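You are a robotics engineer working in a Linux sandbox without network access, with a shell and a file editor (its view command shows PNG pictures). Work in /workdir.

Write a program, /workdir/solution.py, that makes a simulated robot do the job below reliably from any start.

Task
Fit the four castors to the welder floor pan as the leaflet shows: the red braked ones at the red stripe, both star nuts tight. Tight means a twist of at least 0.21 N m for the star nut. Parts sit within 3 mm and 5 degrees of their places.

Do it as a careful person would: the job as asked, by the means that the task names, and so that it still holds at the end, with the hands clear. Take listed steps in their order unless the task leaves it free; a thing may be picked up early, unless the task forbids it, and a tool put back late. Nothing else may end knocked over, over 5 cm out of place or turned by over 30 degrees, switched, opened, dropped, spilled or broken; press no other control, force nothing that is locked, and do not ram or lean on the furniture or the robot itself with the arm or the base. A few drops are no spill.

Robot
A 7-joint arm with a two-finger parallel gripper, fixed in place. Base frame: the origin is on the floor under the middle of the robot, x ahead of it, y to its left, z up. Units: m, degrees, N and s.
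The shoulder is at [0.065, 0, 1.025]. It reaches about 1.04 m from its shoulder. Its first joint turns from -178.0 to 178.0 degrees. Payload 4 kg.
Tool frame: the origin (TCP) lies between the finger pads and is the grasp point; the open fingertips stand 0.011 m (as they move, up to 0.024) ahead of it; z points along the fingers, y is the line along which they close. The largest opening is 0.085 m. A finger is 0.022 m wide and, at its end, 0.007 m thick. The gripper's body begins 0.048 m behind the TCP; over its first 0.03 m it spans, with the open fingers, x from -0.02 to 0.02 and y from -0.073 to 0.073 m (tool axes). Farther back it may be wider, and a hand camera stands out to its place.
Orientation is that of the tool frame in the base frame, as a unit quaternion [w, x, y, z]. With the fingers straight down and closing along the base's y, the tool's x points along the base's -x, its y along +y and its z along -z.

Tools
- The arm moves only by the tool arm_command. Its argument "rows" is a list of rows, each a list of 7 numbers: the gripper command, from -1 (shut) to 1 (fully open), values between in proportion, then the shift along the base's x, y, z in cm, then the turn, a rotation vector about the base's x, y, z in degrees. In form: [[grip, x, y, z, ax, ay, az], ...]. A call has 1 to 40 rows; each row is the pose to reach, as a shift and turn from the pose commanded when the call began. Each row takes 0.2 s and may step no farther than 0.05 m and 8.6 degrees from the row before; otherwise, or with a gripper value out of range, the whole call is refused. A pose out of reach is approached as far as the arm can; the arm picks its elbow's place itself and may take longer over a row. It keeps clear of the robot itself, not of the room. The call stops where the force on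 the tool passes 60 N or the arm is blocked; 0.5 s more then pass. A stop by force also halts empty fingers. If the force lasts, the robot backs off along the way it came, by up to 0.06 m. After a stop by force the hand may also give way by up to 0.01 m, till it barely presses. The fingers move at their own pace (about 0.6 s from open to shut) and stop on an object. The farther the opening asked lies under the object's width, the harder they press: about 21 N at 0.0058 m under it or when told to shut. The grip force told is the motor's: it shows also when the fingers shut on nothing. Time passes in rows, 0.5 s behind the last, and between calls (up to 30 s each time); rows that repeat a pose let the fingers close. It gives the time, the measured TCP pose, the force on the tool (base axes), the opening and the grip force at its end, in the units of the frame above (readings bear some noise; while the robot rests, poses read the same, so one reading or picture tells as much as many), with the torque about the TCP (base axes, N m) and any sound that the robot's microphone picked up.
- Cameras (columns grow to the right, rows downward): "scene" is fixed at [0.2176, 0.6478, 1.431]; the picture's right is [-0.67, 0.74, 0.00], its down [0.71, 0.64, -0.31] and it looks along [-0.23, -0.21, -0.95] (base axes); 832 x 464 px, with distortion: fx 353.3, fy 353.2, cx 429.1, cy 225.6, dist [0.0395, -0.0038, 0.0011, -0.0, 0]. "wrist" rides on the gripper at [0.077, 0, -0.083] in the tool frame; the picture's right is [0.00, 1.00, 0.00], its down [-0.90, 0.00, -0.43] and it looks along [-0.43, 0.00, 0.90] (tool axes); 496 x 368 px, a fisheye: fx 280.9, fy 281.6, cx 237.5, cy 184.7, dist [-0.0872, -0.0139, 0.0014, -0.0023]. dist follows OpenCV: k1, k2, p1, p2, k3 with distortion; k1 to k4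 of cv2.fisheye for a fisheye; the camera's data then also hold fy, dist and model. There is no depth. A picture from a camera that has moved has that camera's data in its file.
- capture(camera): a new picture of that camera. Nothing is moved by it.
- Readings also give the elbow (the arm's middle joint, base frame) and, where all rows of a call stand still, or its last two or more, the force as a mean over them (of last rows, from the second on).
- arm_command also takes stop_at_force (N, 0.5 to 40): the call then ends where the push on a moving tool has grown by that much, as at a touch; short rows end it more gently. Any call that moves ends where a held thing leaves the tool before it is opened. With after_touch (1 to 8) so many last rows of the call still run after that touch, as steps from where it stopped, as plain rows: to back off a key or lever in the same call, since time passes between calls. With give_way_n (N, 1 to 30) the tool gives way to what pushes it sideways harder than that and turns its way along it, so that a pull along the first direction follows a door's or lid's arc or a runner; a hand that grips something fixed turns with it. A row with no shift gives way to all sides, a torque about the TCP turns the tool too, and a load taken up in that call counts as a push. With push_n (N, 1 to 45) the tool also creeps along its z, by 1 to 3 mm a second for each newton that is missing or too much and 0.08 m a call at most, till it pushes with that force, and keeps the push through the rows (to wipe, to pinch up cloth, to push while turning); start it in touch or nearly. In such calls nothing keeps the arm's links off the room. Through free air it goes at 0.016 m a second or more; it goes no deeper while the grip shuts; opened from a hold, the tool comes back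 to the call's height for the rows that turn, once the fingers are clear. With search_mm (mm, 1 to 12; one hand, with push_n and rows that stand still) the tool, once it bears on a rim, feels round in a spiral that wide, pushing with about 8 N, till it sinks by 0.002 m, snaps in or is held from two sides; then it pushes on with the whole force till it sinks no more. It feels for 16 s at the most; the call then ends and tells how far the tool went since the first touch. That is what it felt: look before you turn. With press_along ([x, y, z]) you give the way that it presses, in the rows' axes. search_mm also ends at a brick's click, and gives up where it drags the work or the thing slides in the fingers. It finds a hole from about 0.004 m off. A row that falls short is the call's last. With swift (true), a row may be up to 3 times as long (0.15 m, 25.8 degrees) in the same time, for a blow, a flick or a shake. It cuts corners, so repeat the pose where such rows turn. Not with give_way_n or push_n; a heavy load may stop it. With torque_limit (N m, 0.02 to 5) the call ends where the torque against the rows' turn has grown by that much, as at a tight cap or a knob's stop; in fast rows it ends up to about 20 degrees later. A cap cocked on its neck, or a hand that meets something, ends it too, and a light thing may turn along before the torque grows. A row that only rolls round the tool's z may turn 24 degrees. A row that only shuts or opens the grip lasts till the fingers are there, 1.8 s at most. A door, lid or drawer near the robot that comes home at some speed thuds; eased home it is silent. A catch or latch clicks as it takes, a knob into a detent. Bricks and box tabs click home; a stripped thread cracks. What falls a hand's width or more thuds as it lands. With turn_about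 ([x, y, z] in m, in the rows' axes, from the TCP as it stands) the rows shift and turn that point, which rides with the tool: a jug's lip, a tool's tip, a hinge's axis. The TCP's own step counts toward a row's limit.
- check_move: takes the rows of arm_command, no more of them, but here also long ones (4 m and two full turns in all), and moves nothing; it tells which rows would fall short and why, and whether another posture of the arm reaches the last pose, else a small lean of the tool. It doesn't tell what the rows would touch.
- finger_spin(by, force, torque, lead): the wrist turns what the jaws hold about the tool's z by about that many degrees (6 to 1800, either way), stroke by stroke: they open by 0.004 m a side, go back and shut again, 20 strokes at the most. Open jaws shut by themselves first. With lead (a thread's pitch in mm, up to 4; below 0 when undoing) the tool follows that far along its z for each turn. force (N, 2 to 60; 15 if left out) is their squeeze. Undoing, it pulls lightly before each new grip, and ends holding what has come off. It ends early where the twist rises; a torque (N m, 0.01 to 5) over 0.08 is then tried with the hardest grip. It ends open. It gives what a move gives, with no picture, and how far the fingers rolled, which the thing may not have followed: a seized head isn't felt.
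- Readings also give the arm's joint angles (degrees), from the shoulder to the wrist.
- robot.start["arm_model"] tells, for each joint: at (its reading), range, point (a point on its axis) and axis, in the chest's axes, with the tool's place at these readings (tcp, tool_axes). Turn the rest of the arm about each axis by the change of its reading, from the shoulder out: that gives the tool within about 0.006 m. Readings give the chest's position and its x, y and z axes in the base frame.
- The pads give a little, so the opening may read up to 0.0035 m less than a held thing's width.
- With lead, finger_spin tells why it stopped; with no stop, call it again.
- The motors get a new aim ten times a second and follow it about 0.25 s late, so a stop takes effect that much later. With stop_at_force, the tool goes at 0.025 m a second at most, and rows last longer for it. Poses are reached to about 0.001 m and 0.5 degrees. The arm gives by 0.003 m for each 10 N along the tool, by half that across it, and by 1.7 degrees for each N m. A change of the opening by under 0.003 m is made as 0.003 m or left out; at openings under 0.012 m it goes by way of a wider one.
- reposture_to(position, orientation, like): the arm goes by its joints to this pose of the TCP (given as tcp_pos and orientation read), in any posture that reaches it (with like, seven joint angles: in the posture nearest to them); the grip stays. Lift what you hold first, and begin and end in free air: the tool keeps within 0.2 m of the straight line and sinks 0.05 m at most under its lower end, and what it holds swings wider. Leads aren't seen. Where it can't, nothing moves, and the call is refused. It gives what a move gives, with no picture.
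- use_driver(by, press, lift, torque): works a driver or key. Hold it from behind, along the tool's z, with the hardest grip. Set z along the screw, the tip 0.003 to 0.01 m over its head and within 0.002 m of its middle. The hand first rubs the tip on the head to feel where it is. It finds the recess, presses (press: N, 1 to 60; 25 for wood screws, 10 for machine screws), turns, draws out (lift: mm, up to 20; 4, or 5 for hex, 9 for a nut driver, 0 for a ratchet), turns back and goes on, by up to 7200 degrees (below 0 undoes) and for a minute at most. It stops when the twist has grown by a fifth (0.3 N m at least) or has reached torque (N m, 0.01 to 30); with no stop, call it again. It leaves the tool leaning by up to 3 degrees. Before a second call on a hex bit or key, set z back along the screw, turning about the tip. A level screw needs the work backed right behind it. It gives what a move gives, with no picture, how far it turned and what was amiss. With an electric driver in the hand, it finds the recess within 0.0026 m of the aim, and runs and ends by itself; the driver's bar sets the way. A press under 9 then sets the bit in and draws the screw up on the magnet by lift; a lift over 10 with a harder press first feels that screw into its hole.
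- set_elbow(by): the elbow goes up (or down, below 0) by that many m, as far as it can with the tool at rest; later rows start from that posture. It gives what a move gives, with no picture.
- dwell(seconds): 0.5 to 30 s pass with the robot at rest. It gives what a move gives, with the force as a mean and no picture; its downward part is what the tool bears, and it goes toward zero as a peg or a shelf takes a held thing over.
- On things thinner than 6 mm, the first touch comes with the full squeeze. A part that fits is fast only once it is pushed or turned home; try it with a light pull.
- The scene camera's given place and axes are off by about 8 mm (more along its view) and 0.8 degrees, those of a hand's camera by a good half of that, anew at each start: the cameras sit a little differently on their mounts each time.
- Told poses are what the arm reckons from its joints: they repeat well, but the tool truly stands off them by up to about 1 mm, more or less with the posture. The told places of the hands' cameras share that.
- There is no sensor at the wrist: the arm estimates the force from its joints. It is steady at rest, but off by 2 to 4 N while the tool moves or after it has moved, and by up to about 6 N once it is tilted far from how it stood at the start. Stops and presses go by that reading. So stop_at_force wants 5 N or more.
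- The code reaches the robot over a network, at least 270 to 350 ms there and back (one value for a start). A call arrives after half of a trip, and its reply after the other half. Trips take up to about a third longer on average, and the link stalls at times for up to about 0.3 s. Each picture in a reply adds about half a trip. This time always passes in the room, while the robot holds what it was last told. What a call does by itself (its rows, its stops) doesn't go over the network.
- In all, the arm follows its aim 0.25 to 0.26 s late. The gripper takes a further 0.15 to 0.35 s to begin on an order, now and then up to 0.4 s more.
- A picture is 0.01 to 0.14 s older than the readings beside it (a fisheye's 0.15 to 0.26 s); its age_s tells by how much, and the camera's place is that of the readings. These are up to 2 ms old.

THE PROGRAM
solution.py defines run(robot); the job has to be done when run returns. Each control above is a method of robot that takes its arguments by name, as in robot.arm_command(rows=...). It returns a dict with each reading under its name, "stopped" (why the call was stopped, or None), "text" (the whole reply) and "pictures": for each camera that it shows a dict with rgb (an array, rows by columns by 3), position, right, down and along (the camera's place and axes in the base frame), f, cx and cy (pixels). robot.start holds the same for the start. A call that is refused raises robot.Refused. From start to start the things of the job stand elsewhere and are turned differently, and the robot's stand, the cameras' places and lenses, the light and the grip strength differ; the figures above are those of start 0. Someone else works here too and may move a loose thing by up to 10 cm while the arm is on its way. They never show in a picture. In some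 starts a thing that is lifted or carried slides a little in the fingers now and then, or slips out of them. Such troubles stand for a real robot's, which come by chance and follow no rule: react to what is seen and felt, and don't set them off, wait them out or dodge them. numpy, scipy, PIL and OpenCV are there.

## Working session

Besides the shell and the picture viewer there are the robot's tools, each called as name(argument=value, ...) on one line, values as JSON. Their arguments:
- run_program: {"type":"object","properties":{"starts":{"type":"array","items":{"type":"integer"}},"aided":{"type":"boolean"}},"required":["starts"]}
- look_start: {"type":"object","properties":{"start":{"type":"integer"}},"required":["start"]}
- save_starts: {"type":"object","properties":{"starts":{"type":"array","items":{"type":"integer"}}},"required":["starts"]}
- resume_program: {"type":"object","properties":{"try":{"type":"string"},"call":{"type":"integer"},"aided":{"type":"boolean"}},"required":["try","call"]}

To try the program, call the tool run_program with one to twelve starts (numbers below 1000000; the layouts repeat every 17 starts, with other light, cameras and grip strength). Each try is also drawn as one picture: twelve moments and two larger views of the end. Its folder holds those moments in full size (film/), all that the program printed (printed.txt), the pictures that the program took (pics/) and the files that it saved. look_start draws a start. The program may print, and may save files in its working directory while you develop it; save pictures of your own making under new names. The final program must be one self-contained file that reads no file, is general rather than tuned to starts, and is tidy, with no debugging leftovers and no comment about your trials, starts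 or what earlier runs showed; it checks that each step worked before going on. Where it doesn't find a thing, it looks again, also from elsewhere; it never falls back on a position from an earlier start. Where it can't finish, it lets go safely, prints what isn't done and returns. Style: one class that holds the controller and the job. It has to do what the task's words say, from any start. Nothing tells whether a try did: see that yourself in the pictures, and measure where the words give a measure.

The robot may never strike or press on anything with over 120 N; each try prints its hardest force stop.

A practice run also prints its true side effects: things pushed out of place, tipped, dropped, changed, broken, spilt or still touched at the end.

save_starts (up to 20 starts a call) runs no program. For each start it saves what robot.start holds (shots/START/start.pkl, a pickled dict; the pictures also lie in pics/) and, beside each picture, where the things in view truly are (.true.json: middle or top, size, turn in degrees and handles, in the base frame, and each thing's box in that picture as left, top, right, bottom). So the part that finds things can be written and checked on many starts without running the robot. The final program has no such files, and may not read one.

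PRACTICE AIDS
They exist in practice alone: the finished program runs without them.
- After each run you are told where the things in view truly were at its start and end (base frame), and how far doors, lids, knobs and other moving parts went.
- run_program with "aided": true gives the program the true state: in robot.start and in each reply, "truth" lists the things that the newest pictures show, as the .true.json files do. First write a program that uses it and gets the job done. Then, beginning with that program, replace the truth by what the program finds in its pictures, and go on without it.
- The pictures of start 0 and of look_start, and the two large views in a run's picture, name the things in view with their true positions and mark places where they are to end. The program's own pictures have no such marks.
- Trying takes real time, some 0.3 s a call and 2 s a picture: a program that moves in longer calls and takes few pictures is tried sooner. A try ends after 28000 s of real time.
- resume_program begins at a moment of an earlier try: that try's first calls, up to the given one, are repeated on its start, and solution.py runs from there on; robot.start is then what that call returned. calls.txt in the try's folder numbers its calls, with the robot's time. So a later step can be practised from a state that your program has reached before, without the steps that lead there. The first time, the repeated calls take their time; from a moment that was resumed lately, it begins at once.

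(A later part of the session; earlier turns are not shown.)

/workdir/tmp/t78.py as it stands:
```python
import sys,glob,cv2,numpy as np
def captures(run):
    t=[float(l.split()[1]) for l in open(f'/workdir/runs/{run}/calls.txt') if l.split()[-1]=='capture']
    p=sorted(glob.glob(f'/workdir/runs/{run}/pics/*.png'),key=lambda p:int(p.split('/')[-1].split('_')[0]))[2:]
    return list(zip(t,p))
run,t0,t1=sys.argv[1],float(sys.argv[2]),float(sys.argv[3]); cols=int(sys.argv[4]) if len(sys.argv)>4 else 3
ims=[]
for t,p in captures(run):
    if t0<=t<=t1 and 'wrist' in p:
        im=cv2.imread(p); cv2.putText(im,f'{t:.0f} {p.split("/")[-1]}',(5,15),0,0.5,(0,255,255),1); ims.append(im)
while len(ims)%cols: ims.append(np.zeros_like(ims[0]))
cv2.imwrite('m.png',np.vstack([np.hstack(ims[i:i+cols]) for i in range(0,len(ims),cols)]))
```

```bash
cd /workdir; ls; cmp solution.py tmp/sol_064.py && echo same; wc -l solution.py src/*; ls tries 2>/dev/null | tail -15
```

```text
base.py
build.sh
lib.py
pics
runs
shots
solution.py
src
start0
tmp
same
  1753 solution.py
   671 src/a_head.py
   352 src/b_ctrl.py
   730 src/c_job.py
    72 src/z_dev.py
   120 src/z_exp.py
   123 src/z_exp2.py
    31 src/z_exp3.py
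     0 src/z_final.py
    12 src/z_test.py
  3864 total
```

```bash
cd /workdir; cat src/c_job.py
```

```text
    def find_pan(self):
        """Looks for the pan with the scene camera and, failing that, with both cameras from elsewhere."""
        views = [self.overview()]
        best, grid = self.spot_pan(views), bench_grid(self.bench)
        middle = grid[(mosaic(views, "green", grid) > 0.6) & (distances(SHOULDER) < 0.75)].mean(0)
        for aside in (0, -0.2, 0.2):
            if rating(best) < 0.68:
                lookout = aimed(middle + aside * direction(azimuth(middle) + 90), 0.38, 0, 25)
                best = max(best, self.spot_pan([self.look_from(lookout), self.overview()]), key=rating)
        if rating(best) < 0.55:
            raise RuntimeError("the pan was not found")
        self.pan = best[1]

    def survey(self):
        """Finds the pan, calibrates the camera on it, and maps the bench round it."""
        self.find_pan()
        middle = self.pan[:3, 3]
        views = [self.look_from(aimed(middle, distance, twist, lean)) for distance, twist, lean in (
            (0.30, 130, 5), (0.24, 60, 0), (0.38, 0, 25), (0.20, 0, 25), (0.24, -60, 0), (0.30, -130, 5))]
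        views += self.side_views(1)
        self.calibrate(views)
        self.outline = bench_plan(bench_colours(views, self.bench)[0], self.bench)
        self.take_stock(self.completed(views))
        self.foreign, self.calibrated = self.clutter, True

    def side_views(self, spread):
        middle = self.pan[:3, 3]
        outward, left = direction(azimuth(middle)), direction(azimuth(middle) + 90)
        return [self.look_from(aimed(middle + a * outward + spread * b * left, 0.33, 0, 25))
                for a, b in ((-0.16, -0.18), (-0.08, 0.2))]

    def completed(self, views):
        """The views, and more of those parts of the bench before and beside the pan that they leave out."""
        grid = bench_grid(self.bench)
        wanted = self.outline.top & (distances(SHOULDER) < radius(self.pan[:3, 3])) & (self.doubt() == 0)
        for _ in range(3):
            detail = np.max([sample(view.clear, project(view, grid)) * sharpness(view, grid) for view in views], 0)
            blind = ndimage.distance_transform_edt(wanted & (detail < LEAST_DETAIL))
            if blind.max() * CELL > 0.012:
                views = views + [self.look_from(aimed(grid.reshape(-1, 3)[blind.argmax()], 0.3, 0, 15))]
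        return views

    def look_round(self, spread):
        """Looks at the pan and the bench afresh, beginning with the place where the hand is."""
        here = at_height(self.tool, self.bench)[:3, 3]
        self.move(drawn_in(at_height(self.tool, max(self.tool[2, 3], self.bench + 0.2))), pace=0.02)
        rests = [rest.pose[:3, 3] for rest in self.lying("washer rest") if self.free_seats("washer")]
        views = [self.look_from(aimed(spot, 0.3, 0, 20)) for spot in [here] + rests]
        for twist, lean in ((60, 5), (-60, 5), (0, 25)):
            views.append(self.look_from(aimed(self.pan[:3, 3], 0.33, twist, lean)))
        if not self.track_pan(views[-1]):
            self.pan = recognise(views[-3:], MODELS["pan"], self.pan, 0.13)[1]
            if not (self.track_pan(views[-1]) or self.track_pan(views[-2])):
                raise RuntimeError("the pan was lost from sight")
        return self.completed(views + self.side_views(spread))

    def take_stock(self, views):
        """Finds the parts that stand as they should, and the heights of all else on the bench."""
        _, bare = bench_colours(views, self.bench)
        earlier = [part for part in self.loose if not (part.askew or at_cells(bare, part.pose[:3, 3]))]
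        self.loose = []
        for name in CASTORS + ("clamp bar", "washer rest", "star nut", "washer"):
            if name == "washer":
                self.find_washers(views)
            else:
                self.search(name, views, bare)
            gap = 0.012 if name == "washer" else 0.03
            for part in earlier:                # what these views do not show is taken to lie where it lay
                if part.name == name and self.missing(name) and self.is_new(part.pose, gap):
                    self.loose.append(part)
        grid, known = bench_grid(self.bench), self.known()
        seen = np.max([sample(without(view, known).clear, project(view, grid)) for view in views], 0) > 0.9
        self.clutter = np.where(seen, ~bare, self.clutter) & self.outline.top
        self.map_clutter()

    def map_clutter(self):
        """What is not a known part counts as an obstacle: the more of the bench it hides, the taller."""
        self.clutter = ndimage.binary_opening(self.clutter & (grown(relief(self.known()), 0.025) == 0))
        behind, rise = self.clutter, 0
        for step in range(30):
            behind = behind & ndimage.shift(self.clutter, step * self.outline.across[1::-1], order=0)
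            rise = rise + 2 * CELL * behind
        heights = self.clutter * (self.bench + np.maximum(rise, 0.035))
        self.strange = np.where(self.outline.ends, 2.0, heights).astype(np.float32)

    def lying(self, name):
        return [part for part in self.loose if part.name == name]

    def missing(self, name):
        """How many parts of a kind are not accounted for."""
        parts = self.loose + self.fitted + [self.held] * bool(self.held)
        return (1 if name == "washer rest" else 2) - sum(part.name == name for part in parts)

    def known(self, *but):
        """The solids of the pan and of the parts on and round it."""
        loose = [part for part in self.loose if not any(part is other for other in but)]
        return (solids(MODELS["pan"], self.pan) + self.on_pan(*but)
                + [s for part in loose for s in solids(MODELS[part.name], part.pose)])

    def on_pan(self, *but):
        fitted = [part for part in self.fitted if not any(part is other for other in but)]
        return [s for part in fitted for s in solids(MODELS[part.name], self.pan @ part.seat)]

    def forget(self, part):
        self.loose = [other for other in self.loose if other is not part]

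    def missed(self, what, pose):
        """How often a part of this name, or a grip of this width, was tried here in vain."""
        return sum(tried == what and apart(pose, other) < 0.02 for tried, other in self.misses)

    def is_new(self, pose, gap=0.02):
        taken = [part.pose for part in self.loose] + [self.pan @ part.seat for part in self.fitted]
        return all(apart(pose, other) > gap for other in taken)

    def doubt(self):
        """A bench map that grows with the distance beyond the ring in which the parts are laid out."""
        return np.maximum(distances(self.pan[:3, 3]) - 0.36, 0)

    def search(self, name, views, bare):
        """Adds parts of this kind that stand upright on the bench to the loose ones."""
        model, missing, doubt, found = MODELS[name], self.missing(name), self.doubt(), []
        if not missing:
            return
        resized = ndimage.binary_erosion if name in CASTORS else ndimage.binary_dilation
        inland = resized(self.outline.top, iterations=2)
        inland &= grown(bare.astype(np.uint8), model.blob + 0.5 * model.height) > 0
        for guess in candidates(views, model, self.bench, inland & (relief(self.known()) == 0), 18, 2 * doubt):
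            sure = [pose for score, pose in found if score > 0.62]
            if len(sure) >= missing:
                break
            if any(apart(guess, pose) < 0.4 * model.blob + 0.6 * model.height for pose in sure):
                continue
            seeing = best_views(views, guess[:3, 3] + model.heart[2] * UP, 3)
            score, pose = recognise(seeing, model, guess, 0.03 if name in CASTORS else 0.016)
            score -= 0.8 * at_cells(doubt, pose[:3, 3]) + 0.25 * at_cells(self.foreign, pose[:3, 3])
            alone = self.is_new(pose) and all(apart(pose, other) > 0.02 for _, other in found)
            likely = score > (0.5 if name in CASTORS else 0.42) and not self.missed(name, pose)
            if likely and alone and at_cells(inland, pose[:3, 3]):
                found.append((score, pose))
        self.loose += [new_part(name, pose) for _, pose in sorted(found, key=rating, reverse=True)[:missing]]

    def free_posts(self):
        """The places on the washers' rest that are free."""
        posts = [rest.pose @ frame((side * REST_SPAN, 0, REST_TOP))
                 for rest in self.lying("washer rest") for side in (-1, 1)]
        return [post[:3, 3] for post in posts if self.is_new(post)]

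    def find_washers(self, views):
        """Looks on their rest and, for any that are not there, on the pan, on the bars and on the bench."""
        fields = [(rest.pose[:3, 3] + REST_TOP * UP, 0.09, REST_TOP) for rest in self.lying("washer rest")]
        fields += [(self.pan[:3, 3] + (PAN_TOP + room) * UP, 0.17, room) for room in (0, PLATE + BAR)]
        for middle, span, room in fields + [(self.pan[:3, 3], 0.42, 0)]:
            if not self.missing("washer"):
                break
            found = [self.pan @ part.seat for part in self.fitted if part.name == "washer"]
            found = [solids(MODELS["washer"], pose)[0] for pose in found + [part.pose for part in self.lying("washer")]]
            for score, pose in rings([without(view, found) for view in views], middle, span):
                likely = score > 0.58 and abs(self.room_under(pose) - room) < 0.002 and self.missed("washer", pose) < 3
                if likely and self.is_new(pose, 0.012) and self.missing("washer"):
                    self.loose.append(new_part("washer", pose))

    def past_parts(self, view, name, level=0.5):
        """The view with the known parts bleached, and without the pan's stripe if that could pass for this one."""
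        pan = solids(MODELS["pan"], self.pan)
        return without(bleached(view, self.known()[len(pan):], level), pan[1:2] * (MODELS[name].key == "red"))

    def hunt(self, name, views):
        """Takes a close look at the likeliest places for a part that may have fallen anyhow."""
        floor = np.maximum(relief(solids(MODELS["pan"], self.pan)[:1]), self.bench)
        doubt = 2 * self.doubt() + 0.3 * self.foreign + distances(self.last_held)
        views = [self.past_parts(view, name, 0) for view in views]
        guesses = candidates(views, MODELS[name], floor, self.outline.top, 20, doubt)
        found = []
        while guesses and len(found) < 3 and all(part.score < 0.55 for part in found):
            guess = guesses[0]
            guesses = [other for other in guesses if apart(other, guess) > 0.03]
            if self.missed(name, guess) < 4:
                found.append(self.inspect(name, guess[:3, 3]))
                if found[-1].score < 0.55:
                    self.misses += [(name, guess)] * 2
        self.admit(found)

    def admit(self, found):
        """Adds the best of the inspected parts to the loose ones, if it is credible."""
        self.loose += sorted((part for part in found if part.score > 0.33), key=lambda part: -part.score)[:1]
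        self.map_clutter()

    def inspect(self, name, spot):
        """Looks from three sides at a part that may lie anyhow near a spot on the bench or the pan."""
        model, heart = MODELS[name], spot + 0.7 * MODELS[name].heart[2] * UP
        views = [self.past_parts(self.look_from(self.cruising(aimed(heart, 0.22, twist, lean))), name)
                 for twist, lean in ((70, 0), (-70, 0), (0, 20))]
        score, pose = recognise(views, model, frame(np.r_[spot[:2], self.bench]), 0.03)
        if score < 0.6 or self.room_under(pose) < -0.002 or self.missed(name, pose) > 1:
            under = np.maximum(at_cells(relief(self.known()), level_grid(spot, 0, 1, 0.02)), self.bench)
            score, pose = identify(views, model, heart, np.unique(under.round(3))[:2])
        askew = tilt_of(pose) > 6 or foot_of(model, pose) > self.bench + 0.005 or self.missed(name, pose) > 1
        pose = pose if askew else frame(np.r_[pose[:2, 3], self.bench], yaw_of(pose))
        body = solids(model, pose)
        coloured = [np.average(view.maps[model.key] * view.clear, weights=cover(view, body) + 1e-9) for view in views]
        score *= ramp(np.mean(coloured), 0.03, 0.12)
        return new_part(name, pose, askew=askew, score=score - 0.25 * at_cells(self.foreign, heart_of(model, pose)))

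    def locate(self, view, name, near):
        """Measures a part at a known height near a pose. Gives its pose and how far a castor's fork is swivelled."""
        model = MODELS[name]
        if name == "washer":
            score, rough = (rings([view], near[:3, 3], 0.01) + [(0, near)])[0]
            rough = frame(rough[:3, 3], yaw_of(near))
        else:
            guesses = turns_of(near, np.arange(-12, 13, 3) if model.period else [0])
            score, rough = match([view], model, guesses, 0.01, 0.001)
        pose, share, _ = fit_level(view, model, rough, 2, 3)
        if score < 0.3 or share < 0.3 or score + share < 0.9:
            raise RuntimeError(f"the {name} is not where it was")
        return frame(pose[:3, 3], yaw_of(pose)), wrap(yaw_of(rough) - yaw_of(pose)) * (name in CASTORS)

    def track_pan(self, view):
        """Measures the pan afresh, past the parts that hide it."""
        model = MODELS["pan"]
        view = without(view, self.on_pan())
        _, rough = match([view], model, turns_of(self.pan, (-2, 0, 2)), 0.012, 0.002)
        fits = [fit([view], model, guess, (3, 3, 1.5, 0.15, 0.15, 1.5)) for guess in (self.pan, rough)]
        pose, share, strength = max(fits, key=lambda entry: entry[2])
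        if share < 0.55 or strength < 40:
            return False
        self.pan = frame(pose[:3, 3], yaw_of(pose))
        return True

    def track_hold(self, view):
        """Checks that the part is still held, and follows it if it has slid in the fingers."""
        part = self.held
        model, was = MODELS[part.name], self.tool @ part.hold
        if not self.holding():
            raise RuntimeError(f"the {part.name} left the fingers")
        turn, spans = 2 if model.period else 0.02, (3, 2, 1.5, 1.2)
        slides = np.arange(-0.002, 0.013 + SAG * (part.name in CASTORS), 0.002)
        guesses = [shifted(was, slide * way) for slide in slides for way in (-UP, self.tool[:3, 2])]
        guesses += turns_of(was, (-3, 3, -6, 6, -9, 9, -12, 12) * bool(model.period))
        others = (fit([view], model, guess, (0.4, 0.4, 1, 0.1, 0.1, turn), spans) for guess in guesses)
        first = fit([view], model, was, (0.8, 0.8, 0.5, 0.1, 0.1, turn), spans)
        part.hold = np.linalg.inv(self.tool) @ bettered(first, others, 0.9)[0]

    def holding(self):
        return self.held is not None and abs(self.opening - self.held.width) < leeway(self.held.name)

    # ------------------------------------------------------------ planning

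    def heights(self, *but):
        return np.maximum(self.strange, relief(self.known(*but)))

    def obstacles(self, *but):
        """Height maps of all that the hand may meet, from the cores of things outwards, each with a price."""
< truncated lines 254-423 >
...)

    def pick(self, part, grip):
        """Measures a part from close by, grips it, sees how it lies in the fingers, and lifts it."""
        self.hover(part.pose @ grip.tool, grip.width)
        self.forget(part)
        self.misses.append((part.name, part.pose))
        pose, swivel = self.locate(self.look(), part.name, part.pose)
        if abs(swivel) < 10:
            self.grasp(part, pose @ grip.tool, grip.width)
        else:                                   # pressed down, the plate stays while the fork is turned in line with it
            self.grasp(part, pose @ frame(yaw=swivel) @ grip.tool, grip.width)
            self.move(shifted(self.tool, -0.0015 * UP))
            self.move(shifted(pose @ grip.tool, -0.0015 * UP), rest=1)
        self.misses.pop()
        pose = fit_level(self.look(), MODELS[part.name], pose, 1.5, 2)[0]
        self.lift(part, np.linalg.inv(self.tool) @ pose)

    def drag(self, part):
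        """Draws a part that there is no room to grip into the open, under the shut fingertips, and looks again."""
        self.misses.append(("drag", part.pose))
        tool, shift = self.plan_dragging(part)
        self.width = 0.0
        self.travel(shifted(tool, HOVER * UP))
        self.forget(part)
        if not self.move(shifted(tool, 0.015 * UP), pace=0.01, rest=1, stop_at_force=10):
            raise RuntimeError(f"the fingers met something on the way to the {part.name}")
        if self.move(shifted(tool, -0.012 * UP), pace=0.001, stop_at_force=5):
            raise RuntimeError(f"the fingers missed the {part.name}")
        self.move(shifted(self.tool, shift), pace=0.002, push_n=6, press_along=[0, 0, -1])
        self.move(shifted(self.tool, HOVER * UP), pace=0.015)
        self.last_held = self.tool[:3, 3]
        self.recover()

    def set_right(self, part):
        """Takes a part that lies askew to a clear spot on the bench and stands it up there."""
        grip, end = self.plan_righting(part)
        if grip is None:
            return self.drag(part)
        self.hover(grip.tool, grip.width)
        self.forget(part)
        self.misses.append((grip.width, grip.tool))
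        self.grasp(part, grip.tool, grip.width)
        self.lift(part, grip.hold)
        self.travel(end)
        self.lower_to(shifted(end, -0.006 * UP))
        spot = np.r_[heart_of(MODELS[part.name], end @ grip.hold)[:2], self.bench]
        self.misses = [(tried, pose) for tried, pose in self.misses
                       if tried != part.name or apart(pose, frame(spot)) > 0.04]
        self.admit([self.inspect(part.name, spot)])

    def carrying_to(self, pose):
        """The tool pose that brings the held part to this pose."""
        tool = pose @ np.linalg.inv(self.held.hold)
        tool = tool_frame(tool[:3, 3], yaw_of(tool), lean_of(tool))
        return shifted(tool, pose[:3, 3] - (tool @ self.held.hold)[:3, 3])

    def height_over(self, pose):
        return (self.tool @ self.held.hold)[2, 3] - pose[2, 3]

    def let_go(self):
        self.jaws(self.opening + PLAY)
        self.send([self.tool])
        self.held = None
        self.move(shifted(self.tool, HOVER * UP), pace=0.015, rest=2)

    def lower_to(self, tool):
        """Goes down until the held part touches, and lets go."""
        self.move(shifted(tool, 0.026 * UP))
        self.move(tool, pace=0.002, stop_at_force=7)
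        self.let_go()

    def lower_here(self):
        self.move(at_height(self.tool, self.bench), pace=0.005, stop_at_force=7)
        self.let_go()

    def set_down(self, pose):
        part = self.held
        self.travel(self.carrying_to(pose))
        self.send([self.tool] * 2)
        self.track_hold(self.look())
        self.lower_to(self.carrying_to(shifted(pose, -0.001 * UP)))
        self.loose.append(new_part(part.name, pose))

    def put_by(self):
        """Sets the held part down where it can be taken afresh: a washer on its rest, all else on the bench."""
        spot = (self.free_posts() * (self.held.name == "washer") + [self.spare_spot(self.tool)])[0]
        self.set_down(frame(spot, yaw_of(facing_out(spot) @ self.held.hold)))

    def line_up(self, seat, entry):
        """Brings the held part to just over its pins or stud, measuring it and the pan on the way."""
        self.travel(self.carrying_to(self.pan @ seat))
        self.send([self.tool] * 2)
        for clearance in (0.008, 0.002):
            view = self.look()
            self.track_hold(view)
            if not self.track_pan(self.past_hand(view)):
                raise RuntimeError("the pan is not where it was")
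            above = self.carrying_to(shifted(self.pan @ seat, (entry + clearance) * UP))
            self.move(at_height(above, self.tool[2, 3]))
            self.move(above, pace=0.01, rest=2)
        self.settle(above)

    def put_on(self, seat):
        """Lowers the held part on to its pins or stud, feeling for them if need be, and lets go once it is down."""
        part = self.held
        entry = PIN if part.name in CASTORS else STUD_TOP - seat[2, 3]
        for _ in range(3):
            self.line_up(seat, entry)
            goal = self.pan @ seat
            overhang = (self.tool @ part.hold)[2, 3] - lowest_tip(self.tool, self.opening)
            end = {"washer": max(0.0, overhang), "star nut": THREAD}.get(part.name, 0.0)
            depth = end - (0.001 if end else 0.008)
            self.move(self.carrying_to(shifted(goal, depth * UP)), pace=0.001, stop_at_force=7)
            if self.holding() and self.height_over(goal) > end + 0.002:
                self.send([self.tool] * 5, push_n=8, search_mm=3, press_along=[0, 0, -1])
            if not self.holding() or self.height_over(goal) < end + 0.003:
                break
            self.move(shifted(self.tool, 0.012 * UP), pace=0.005)
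        else:
            raise RuntimeError(f"the {part.name} does not go on")
        self.let_go()
        if not self.confirm(self.look(), part.name, seat):
            raise RuntimeError(f"the {part.name} does not sit in its place")

    def confirm(self, view, name, seat):
        """Counts a part as fitted if the view shows it at the seat."""
        part = new_part(name, seat=seat)
        self.fitted.append(part)
        if self.sits(view, part, THREAD * (name == "star nut")):
            return True
        self.fitted.pop()
        return False

    def sits(self, view, part, raised=0.0):
        self.track_pan(view)
        model, expected = MODELS[part.name], shifted(self.pan @ part.seat, raised * UP)
        pose, share, _ = fit_level(view, model, expected, 2, 3)
        score, _ = match([view], model, [pose], 0, 0.001)
        turned = abs(wrap(yaw_of(pose) - yaw_of(expected)))
        return score > 0.15 and share > 0.35 and apart(pose, expected) < 0.002 and turned < 3

    # ------------------------------------------------------------ tightening

    def round_nut(self, nut, grip, heading):
        return frame(nut.pose[:3, 3], heading) @ grip

    def plan_strokes(self, nut):
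        """The least leaning grip with which a stroke is in reach and in the clear, and the stroke's first heading."""
        stack = [part for part in self.fitted if apart(part.seat, nut.seat) < 0.01]
        obstacles = self.obstacles(*stack)
        points = np.vstack([hand_points(WIDTHS["star nut"] + extra) for extra in (0, NUT_PLAY)])
        headings = azimuth(nut.pose[:3, 3]) - 180 + np.arange(120, -121, -TURN_STEP)
        ways = []
        for grip in map(turning_grip, range(0, 41, 5)):
            tools = [self.round_nut(nut, grip, heading) for heading in headings]
            costs = [self.awkwardness(tool, points, obstacles, 0.02) for tool in tools]
            worst = ndimage.maximum_filter1d(costs, round(SWEEP / TURN_STEP) + 1, mode="constant", cval=np.inf)
            worst += lean_of(grip) / 15 + np.abs(headings - headings.mean()) / 300
            ways.append((worst.min(), grip, headings[worst.argmin()] + SWEEP / 2))
        cost, grip, first = min(ways, key=rating)
        if cost > MOST_COST:
            raise RuntimeError("there is no room to turn the star nut")
        return grip, first

    def twist_felt(self, nut):
        """The torque on the hand about the nut's axis."""
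        arm = self.tool[:3, 3] - nut.pose[:3, 3]
        return (self.reply["ft_torque"] + np.cross(arm, self.reply["ft_force"]))[2]

    def stroke(self, nut, grip, first, last, press):
        """Swings back, grips the nut as hard as the hand can, turns it and lets go. Gives the torque at the end."""
        def arc(start, end, sink):
            steps = np.linspace(0, 1, int(abs(end - start) / TURN_STEP) + 2)[1:]
            return [shifted(self.round_nut(nut, grip, start + k * (end - start)), sink(k) * UP) for k in steps]
        lead = PITCH * (first - last) / 360 + press
        back = arc(first + wrap(yaw_of(self.tool) - first), first, lambda k: k * lead)
        back += back[-1:]
        forth = back[-1:] * 2 + arc(first, last, lambda k: (1 - k) * lead)
        self.send(back + forth, [self.width] * len(back) + [0.0] * len(forth))
        if self.reply["stopped"] or abs(self.opening - WIDTHS["star nut"]) > 0.004:
            raise RuntimeError(f"the star nut could not be turned ({self.reply['stopped']})")
        borne = self.twist_felt(nut)
        self.jaws(self.width)
        return borne - self.twist_felt(nut)

    def tighten(self, nut):
        """Runs the nut down and goes on until it has repeatedly borne more than the torque asked."""
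        nut.pose = self.pan @ nut.seat          # kept through the strokes, as the fingers draw the pan to it
        grip, first = self.plan_strokes(nut)
        self.width = WIDTHS["star nut"] + NUT_PLAY
        self.travel(self.round_nut(nut, grip, first))
        self.move(shifted(self.round_nut(nut, grip, first), 0.035 * UP), pace=0.02)
        if not self.move(self.round_nut(nut, grip, first), pace=0.005, stop_at_force=10):
            raise RuntimeError("the fingers met something on the way to the star nut")
        sweep = SWEEP
        while not bears(nut.felt):
            count = len(nut.felt)
            if count >= MOST_STROKES:
                raise RuntimeError("the star nut does not get tight")
            if count % 6 == 5:
                self.raise_elbow()
                if not self.track_pan(self.look()) or apart(self.pan @ nut.seat, nut.pose) > 0.01:
                    raise RuntimeError("the pan is not where it was")
            nut.felt.append(self.stroke(nut, grip, first, first - sweep, 0.001 * (count < 4)))
            if count > RUN_DOWN and nut.felt[-1] < TIGHT:       # the pads hold best on some parts of the lobes
                sweep = sweep - 5 if sweep > 25 else SWEEP
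        self.move(shifted(self.tool, HOVER * UP), pace=0.015, rest=2)
        nut.tight = self.sits(self.look(), nut)
        if not nut.tight:
            nut.felt = [0.0] * len(nut.felt)
            raise RuntimeError("the star nut is stiff but not down")

    # ------------------------------------------------------------ the job

    def fit_one(self, name):
        """Takes the handiest part of a kind to its seat, or to a spot from where it gets there."""
        if not self.lying(name):
            raise RuntimeError(f"no {name} was found")
        way = min(map(self.plan_fitting, self.lying(name)), key=lambda way: way.cost)
        if way.grip is None and name in CASTORS:
            raise RuntimeError(f"no {name} can be reached")
        if way.grip is None or self.may_lean(way.part):
            return self.drag(way.part)
        self.pick(way.part, way.grip)
        if way.seat is None:
            self.set_down(way.goal)
        else:
            self.put_on(way.seat)

    def next_kind(self):
        return next((name for name in ORDER if self.free_seats(name)), None)

    def slack_nuts(self):
        return [part for part in self.fitted if part.name == "star nut" and not part.tight]

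    def left_to_do(self):
        return ([f"fit a {name}" for name in ORDER for _ in self.free_seats(name)]
                + ["tighten a star nut"] * len(self.slack_nuts() + self.free_seats("star nut")))

    def free_hand(self):
        """Opens the fingers unless they hold a loose part well; one that they have only just caught is lowered."""
        if self.held and not self.holding():
            self.send([self.tool] * 3)
            if self.opening > 0.01 and not self.holding():
                self.lower_here()
        if not self.holding():
            self.held = None
            self.jaws(max(self.opening, WIDTHS["washer"]) + PLAY / 2)

    def recover(self):
        """After a setback: frees the hand, and finds out how things stand."""
        self.free_hand()
        views = self.look_round(1 + 0.4 * (self.setbacks % 3 == 2))
        self.take_stock(views)
        if self.held:
            self.put_by()
        name = self.next_kind()
        for seat in self.free_seats(name) if name else []:
            if self.missing(name) and apart(self.pan @ seat, frame(self.last_held)) < 0.04:
                self.confirm(self.look_from(self.cruising(aimed((self.pan @ seat)[:3, 3], 0.17, 0, 15))), name, seat)
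        if name and name != "washer" and self.missing(name):
            self.hunt(name, views)

    def next_step(self):
        """The step that is due, or None if there is nothing more that can be done."""
        fallen = [part for part in self.loose if part.askew]
        nuts = [nut for nut in self.slack_nuts() if len(nut.felt) < MOST_STROKES]
        if not self.calibrated:
            return self.survey
        if self.astray:
            return self.recover
        if fallen:
            return lambda: self.set_right(fallen[0])
        if nuts:
            return lambda: self.tighten(nuts[0])
        return (lambda: self.fit_one(self.next_kind())) if self.next_kind() else None

    def attempt(self, step):
        try:
            step()
            self.astray = False
        except Exception as problem:            # whatever goes wrong, the hand must not be left holding a part
            print(f"Setback after {self.reply['time_s']:.0f} s: {problem}")
            self.setbacks, self.astray = self.setbacks + 1, True

    def withdraw(self):
        """Sets down whatever is still held, right where it is, and lifts the hand clear."""
        self.free_hand()
        if self.held:
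            self.lower_here()
        self.move(drawn_in(shifted(self.tool, 0.08 * UP)))

    def work(self):
        for _ in range(MOST_STEPS):
            step = self.next_step()
            if step is None or self.setbacks >= MOST_SETBACKS:
                break
            self.attempt(step)
        if self.holding():
            self.attempt(self.put_by)
        self.attempt(self.withdraw)
        left = self.left_to_do()
        print("Not done: " + ", ".join(left) if left else "Done: all four castors are fitted and both nuts are tight.")


def run(robot):
    CastorFitter(robot).work()
```

```bash
cd /workdir; sed -n 250,426p src/c_job.py
```

```text
        return np.maximum(self.strange, relief(self.known(*but)))

    def obstacles(self, *but):
        """Height maps of all that the hand may meet, from the cores of things outwards, each with a price."""
        heights = self.heights(*but)
        cores = cv2.erode(heights, cv2.getStructuringElement(cv2.MORPH_CROSS, (3, 3)))
        margins = ((0, 20), (0.005, 3), (0.01, 1.2), (0.02, 0.4))
        return [(cores, 2 * MOST_COST)] + [(grown(heights, by), price) for by, price in margins]

    def awkwardness(self, tool, points, obstacles, hover=HOVER):
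        """The cost of working at a pose: none in easy reach and free air, infinite out of reach."""
        reach, twist = stretch(shifted(tool, hover * UP)), abs(twist_of(tool))
        if reach > WRIST_RANGE[1] or stretch(tool) < WRIST_RANGE[0] or twist > 160 or bend_of(tool) < LEAST_BEND:
            return np.inf
        points = place(tool, points)
        high = points[:, 2] - self.bench
        if high.min() < -0.001 or high[np.linalg.norm(points - tool[:3, 3], axis=1) > 0.07].min() < 0.02:
            return np.inf
        prices = (price for heights, price in obstacles if (points[:, 2] < at_cells(heights, points)).any())
        return 3 * ramp(twist, 50, 160) ** 2 + ramp(reach, 0.69, WRIST_RANGE[1]) + next(prices, 0)

    def room_under(self, pose):
        """How far the bench or the pan lies under a part."""
        x, y, z = place(np.linalg.inv(self.pan), pose[:3, 3])
        return z - PAN_TOP if abs(x) < 0.13 and abs(y) < 0.1 else pose[2, 3] - self.bench

    def plan(self, part, start, goals, steady=True):
        """The cheapest way to take a part from the start to one of the goals.

        A washer on its rest is taken across the narrow post that bears it."""
        best, shapes, room = SimpleNamespace(cost=MOST_COST, grip=None, part=part), {}, self.room_under(start)
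        rests = self.lying("washer rest") if part.name == "washer" and room > WASHER else []
        obstacles = self.obstacles(part, *rests)
        for grip in grips(part.name, room):
            grip.cost += sum((wrap(yaw_of(start @ grip.tool) - yaw_of(rest.pose) - 90, 180) / 9) ** 4 for rest in rests)
            if grip.cost >= best.cost or (steady and not grip.steady):
                continue
            if grip.width not in shapes:
                shapes[grip.width] = np.vstack([hand_points(grip.width), hand_points(grip.width + PLAY)])
            points = shapes[grip.width]
            cost = grip.cost + self.awkwardness(start @ grip.tool, points, obstacles)
            for goal in goals if cost < best.cost else []:
                total = cost + self.awkwardness(shifted(goal @ grip.tool, 0.007 * UP), points, obstacles)
                if total < best.cost:
                    best = SimpleNamespace(cost=total, grip=grip, goal=goal, part=part)
        return best

    def free_seats(self, name):
        taken = [part.seat for part in self.fitted if part.name == name]
        return [seat for seat in seats(name) if all(apart(seat, other) > 0.01 for other in taken)]

    def spare_spot(self, near, *but):
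        """A roomy place on the bench, in easy reach."""
        room = ndimage.distance_transform_edt(self.outline.top & (self.heights(*but) == 0)) * CELL
        worth = np.minimum(room, 0.09) - 0.5 * np.maximum(np.abs(distances(SHOULDER) - 0.52) - 0.08, 0)
        return bench_grid(self.bench).reshape(-1, 3)[np.argmax(worth - 0.02 * distances(near[:3, 3]))]

    def plan_fitting(self, part):
        """Straight to a free seat if the arm can do so at ease, else by way of a spot on the bench or the rest."""
        goals = [self.pan @ pose for seat in self.free_seats(part.name) for pose in alike(part.name, seat)]
        best = self.plan(part, part.pose, goals)
        best.seat = np.linalg.inv(self.pan) @ best.goal if best.grip else None
        if best.cost > 7:
            spots = self.free_posts() if part.name == "washer" else [self.spare_spot(part.pose, part)]
            for spot, yaw in itertools.product(spots, range(0, 360, 30)):
                first = self.plan(part, part.pose, [frame(spot, yaw)], steady=False)
                if first.cost + 2 < best.cost:
                    first.cost += 2 + self.plan(part, frame(spot, yaw), goals).cost
                    first.seat = None
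                    best = min(best, first, key=lambda way: way.cost)
        return best

    def plan_righting(self, part):
        """The cheapest grip on a part that lies askew, and the tool pose at which it is to be set down."""
        model, obstacles, ways = MODELS[part.name], self.obstacles(part), []
        spot, heart = self.spare_spot(part.pose, part), heart_of(model, part.pose)
        floor = max(foot_of(model, part.pose), heart[2] - self.room_under(frame(heart)))
        for grip in righting_grips(part.name, part.pose, floor):
            points = hand_points(grip.width + PLAY)
            cost = grip.cost + self.awkwardness(grip.tool, points, obstacles) + 4 * self.missed(grip.width, grip.tool)
            for twist in grip.twists if cost < MOST_COST else []:
                end = tool_frame(spot, azimuth(spot) - 180 + twist, grip.end)
                end = shifted(end, spot - np.r_[heart_of(model, end @ grip.hold)[:2], foot_of(model, end @ grip.hold)])
                ways.append((cost + self.awkwardness(shifted(end, 0.003 * UP), points, obstacles), grip, end))
        return min(ways + [(MOST_COST, None, None)], key=rating)[1:]

    def may_lean(self, part):
        """Whether this is a dropped washer that lies against something, and is worth dragging away."""
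        room = self.room_under(part.pose)
        beside = at_cells(grown(relief(self.known(part)), 0.015), part.pose[:3, 3]) - part.pose[2, 3] + room
        return part.name == "washer" and room < 0.01 and beside > 0.001 and self.missed("drag", part.pose) < 2

    def plan_dragging(self, part):
        """The pose in which the shut fingertips bear on a part, and the shift that takes it into the open."""
        model, points, obstacles = MODELS[part.name], hand_points(0.0), self.obstacles(part)
        heart, body = heart_of(model, part.pose), np.vstack(solids(model, part.pose))
        floor, size = heart[2] - self.room_under(frame(heart)), np.linalg.norm(body - heart, axis=1).max()
        room = ndimage.distance_transform_edt(self.outline.top & (self.heights(part) < floor + 0.001)) * CELL
        worth = np.minimum(room, size + 0.03) - 0.3 * distances(heart)
        shift = bench_grid(heart[2]).reshape(-1, 3)[worth.argmax()] - heart
        length, ways = np.linalg.norm(shift), [(MOST_COST, None)]
        for heading, lean in itertools.product(range(0, 360, 15), range(-20, 21, 10)) if length > 0.008 else []:
            tips = tool_frame(np.r_[heart[:2], body[:, 2].max()] + 0.006 * shift / length, heading, lean)
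            tool = tips @ frame((0.011 * np.sign(lean), 0, -fingertip(0.0)))
            costs = [self.awkwardness(shifted(tool, share * shift), points, obstacles) for share in (0, 0.5, 1)]
            ways.append((max(costs) + abs(lean) / 10, tool))
        _, tool = min(ways, key=rating)
        if tool is None:
            raise RuntimeError(f"the {part.name} cannot be reached")
        return tool, shift

    # ------------------------------------------------------------ handling

    def hand_and_load(self):
        load = solids(MODELS[self.held.name], self.held.hold) if self.held else []
        return np.vstack([hand_points(self.opening)] + load)

    def cruising(self, tool):
        """The pose raised until the hand and what it holds pass over all the parts."""
        lowest = place(tool, self.hand_and_load())[:, 2].min()
        return drawn_in(shifted(tool, max(0, self.bench + CRUISE - lowest) * UP), WRIST_RANGE[1])

    def skimming(self, poses):
        """The path, led no higher than is needed to clear what stands under it."""
        heights = grown(self.heights(), 0.025)
        heights = np.minimum(heights + CLEARANCE, self.bench + CRUISE) + SAG * (self.held.name in CASTORS)
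        heights = np.maximum(heights, self.bench + 0.03)
        poses, body, now = [self.tool] + poses, self.hand_and_load(), self.tool[2, 3]
        needs = [pose[2, 3] + (at_cells(heights, place(pose, body)) - place(pose, body)[:, 2]).max() for pose in poses]
        gaps = np.abs(np.subtract.outer(range(len(poses)), range(len(poses))))
        levels = np.maximum((needs - 0.015 * np.maximum(gaps - 1, 0)).max(1), now - 0.015 * gaps[0])
        rise = np.linspace(now, levels[0], int(np.ceil((levels[0] - now) / 0.02)) + 1)[1:]
        return [at_height(self.tool, z) for z in rise] + list(map(at_height, poses[1:], levels[1:]))

    def travel(self, target):
        """Goes to above the target; long turns are made in the middle of the reach, with little lean."""
        self.unflip()
        stops, loaded = [self.tool, target], self.held is not None
        if abs(twist_of(target) - twist_of(self.tool)) > 50:
            stops[1:1] = [swung(pose, self.hub(pose[2, 3]), 15) for pose in stops]
        for stop in map(self.cruising, stops[loaded:]):
            if not self.move(stop, pace=0.03, skim=loaded):
                raise RuntimeError(f"the arm did not get through ({self.reply['stopped']})")
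            self.raise_elbow()

    def hover(self, target, width):
        self.width = width + PLAY
        self.travel(shifted(target, HOVER * UP))
        self.move(shifted(target, HOVER * UP), rest=2)

    def grasp(self, part, target, width):
        """Goes down round the part and shuts the fingers; for a washer that lies flat they slide on the ground."""
        self.move(shifted(target, 0.04 * UP))
        if part.name == "washer" and self.room_under(part.pose) < WASHER:
            self.jaws(width + 0.005)
            self.move(shifted(target, 0.006 * UP), pace=0.01, rest=1, stop_at_force=10)
            self.move(shifted(target, -0.006 * UP), pace=0.001, stop_at_force=5)
            self.send([self.tool] * 4, push_n=6, press_along=[0, 0, -1])
            self.width = 0.0
            self.send([self.tool] * 5, push_n=6, press_along=[0, 0, -1])
        else:
            if self.move(target, pace=0.005, rest=1, stop_at_force=10):
                self.settle(target)
            elif not part.askew or self.tool[2, 3] > target[2, 3] + 0.005:
                raise RuntimeError(f"the fingers met something on the way to the {part.name}")
            self.jaws(0.0)
            self.send([self.tool] * 2)
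        if abs(self.opening - width) > (0.011 if part.askew else leeway(part.name)):
            raise RuntimeError(f"the fingers missed the {part.name}")

    def lift(self, part, hold):
        self.held, part.hold, part.width = part, hold, self.opening
        if not self.move(shifted(self.tool, 0.03 * UP), pace=0.01):
            raise RuntimeError(f"the {part.name} could not be lifted ({self.reply['stopped']})")

    def pick(self, part, grip):
        """Measures a part from close by, grips it, sees how it lies in the fingers, and lifts it."""
```

```bash
cd /workdir; ls runs | tail -14; ls runs/064_start256; cat runs/064_start256/printed.txt; cd tmp; export OMP_NUM_THREADS=1 OPENBLAS_NUM_THREADS=1; python t78.py 064_start256 540 720 4
```

```text
062_start244
063_start242
064_start240
064_start248
064_start249
064_start250
064_start251
064_start252
064_start253
064_start254
064_start255
064_start256
064_start257
064_start258
calls.txt
film
film.png
pics
printed.txt
solution.py
Setback after 146 s: the arm did not get through (stopped in row 13: the held thing left the tool; the commanded pose is now the measured one)
Setback after 330 s: the arm did not get through (stopped in row 8: the held thing left the tool; the commanded pose is now the measured one)
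Setback after 551 s: the arm did not get through (stopped in row 5: the held thing left the tool; the commanded pose is now the measured one)
Setback after 703 s: the plain castor cannot be reached
Setback after 864 s: the plain castor cannot be reached
Setback after 954 s: the plain castor cannot be reached
Setback after 1121 s: the plain castor cannot be reached
Setback after 1277 s: no plain castor was found
Setback after 1380 s: the plain castor cannot be reached
Setback after 1568 s: no plain castor was found
Setback after 1738 s: the plain castor cannot be reached
Setback after 1891 s: the plain castor cannot be reached
Setback after 2034 s: no plain castor was found
Setback after 2213 s: the fingers missed the plain castor
Not done: fit a plain castor, fit a clamp bar, fit a clamp bar, fit a washer, fit a washer, fit a star nut, fit a star nut, tighten a star nut, tighten a star nut
```

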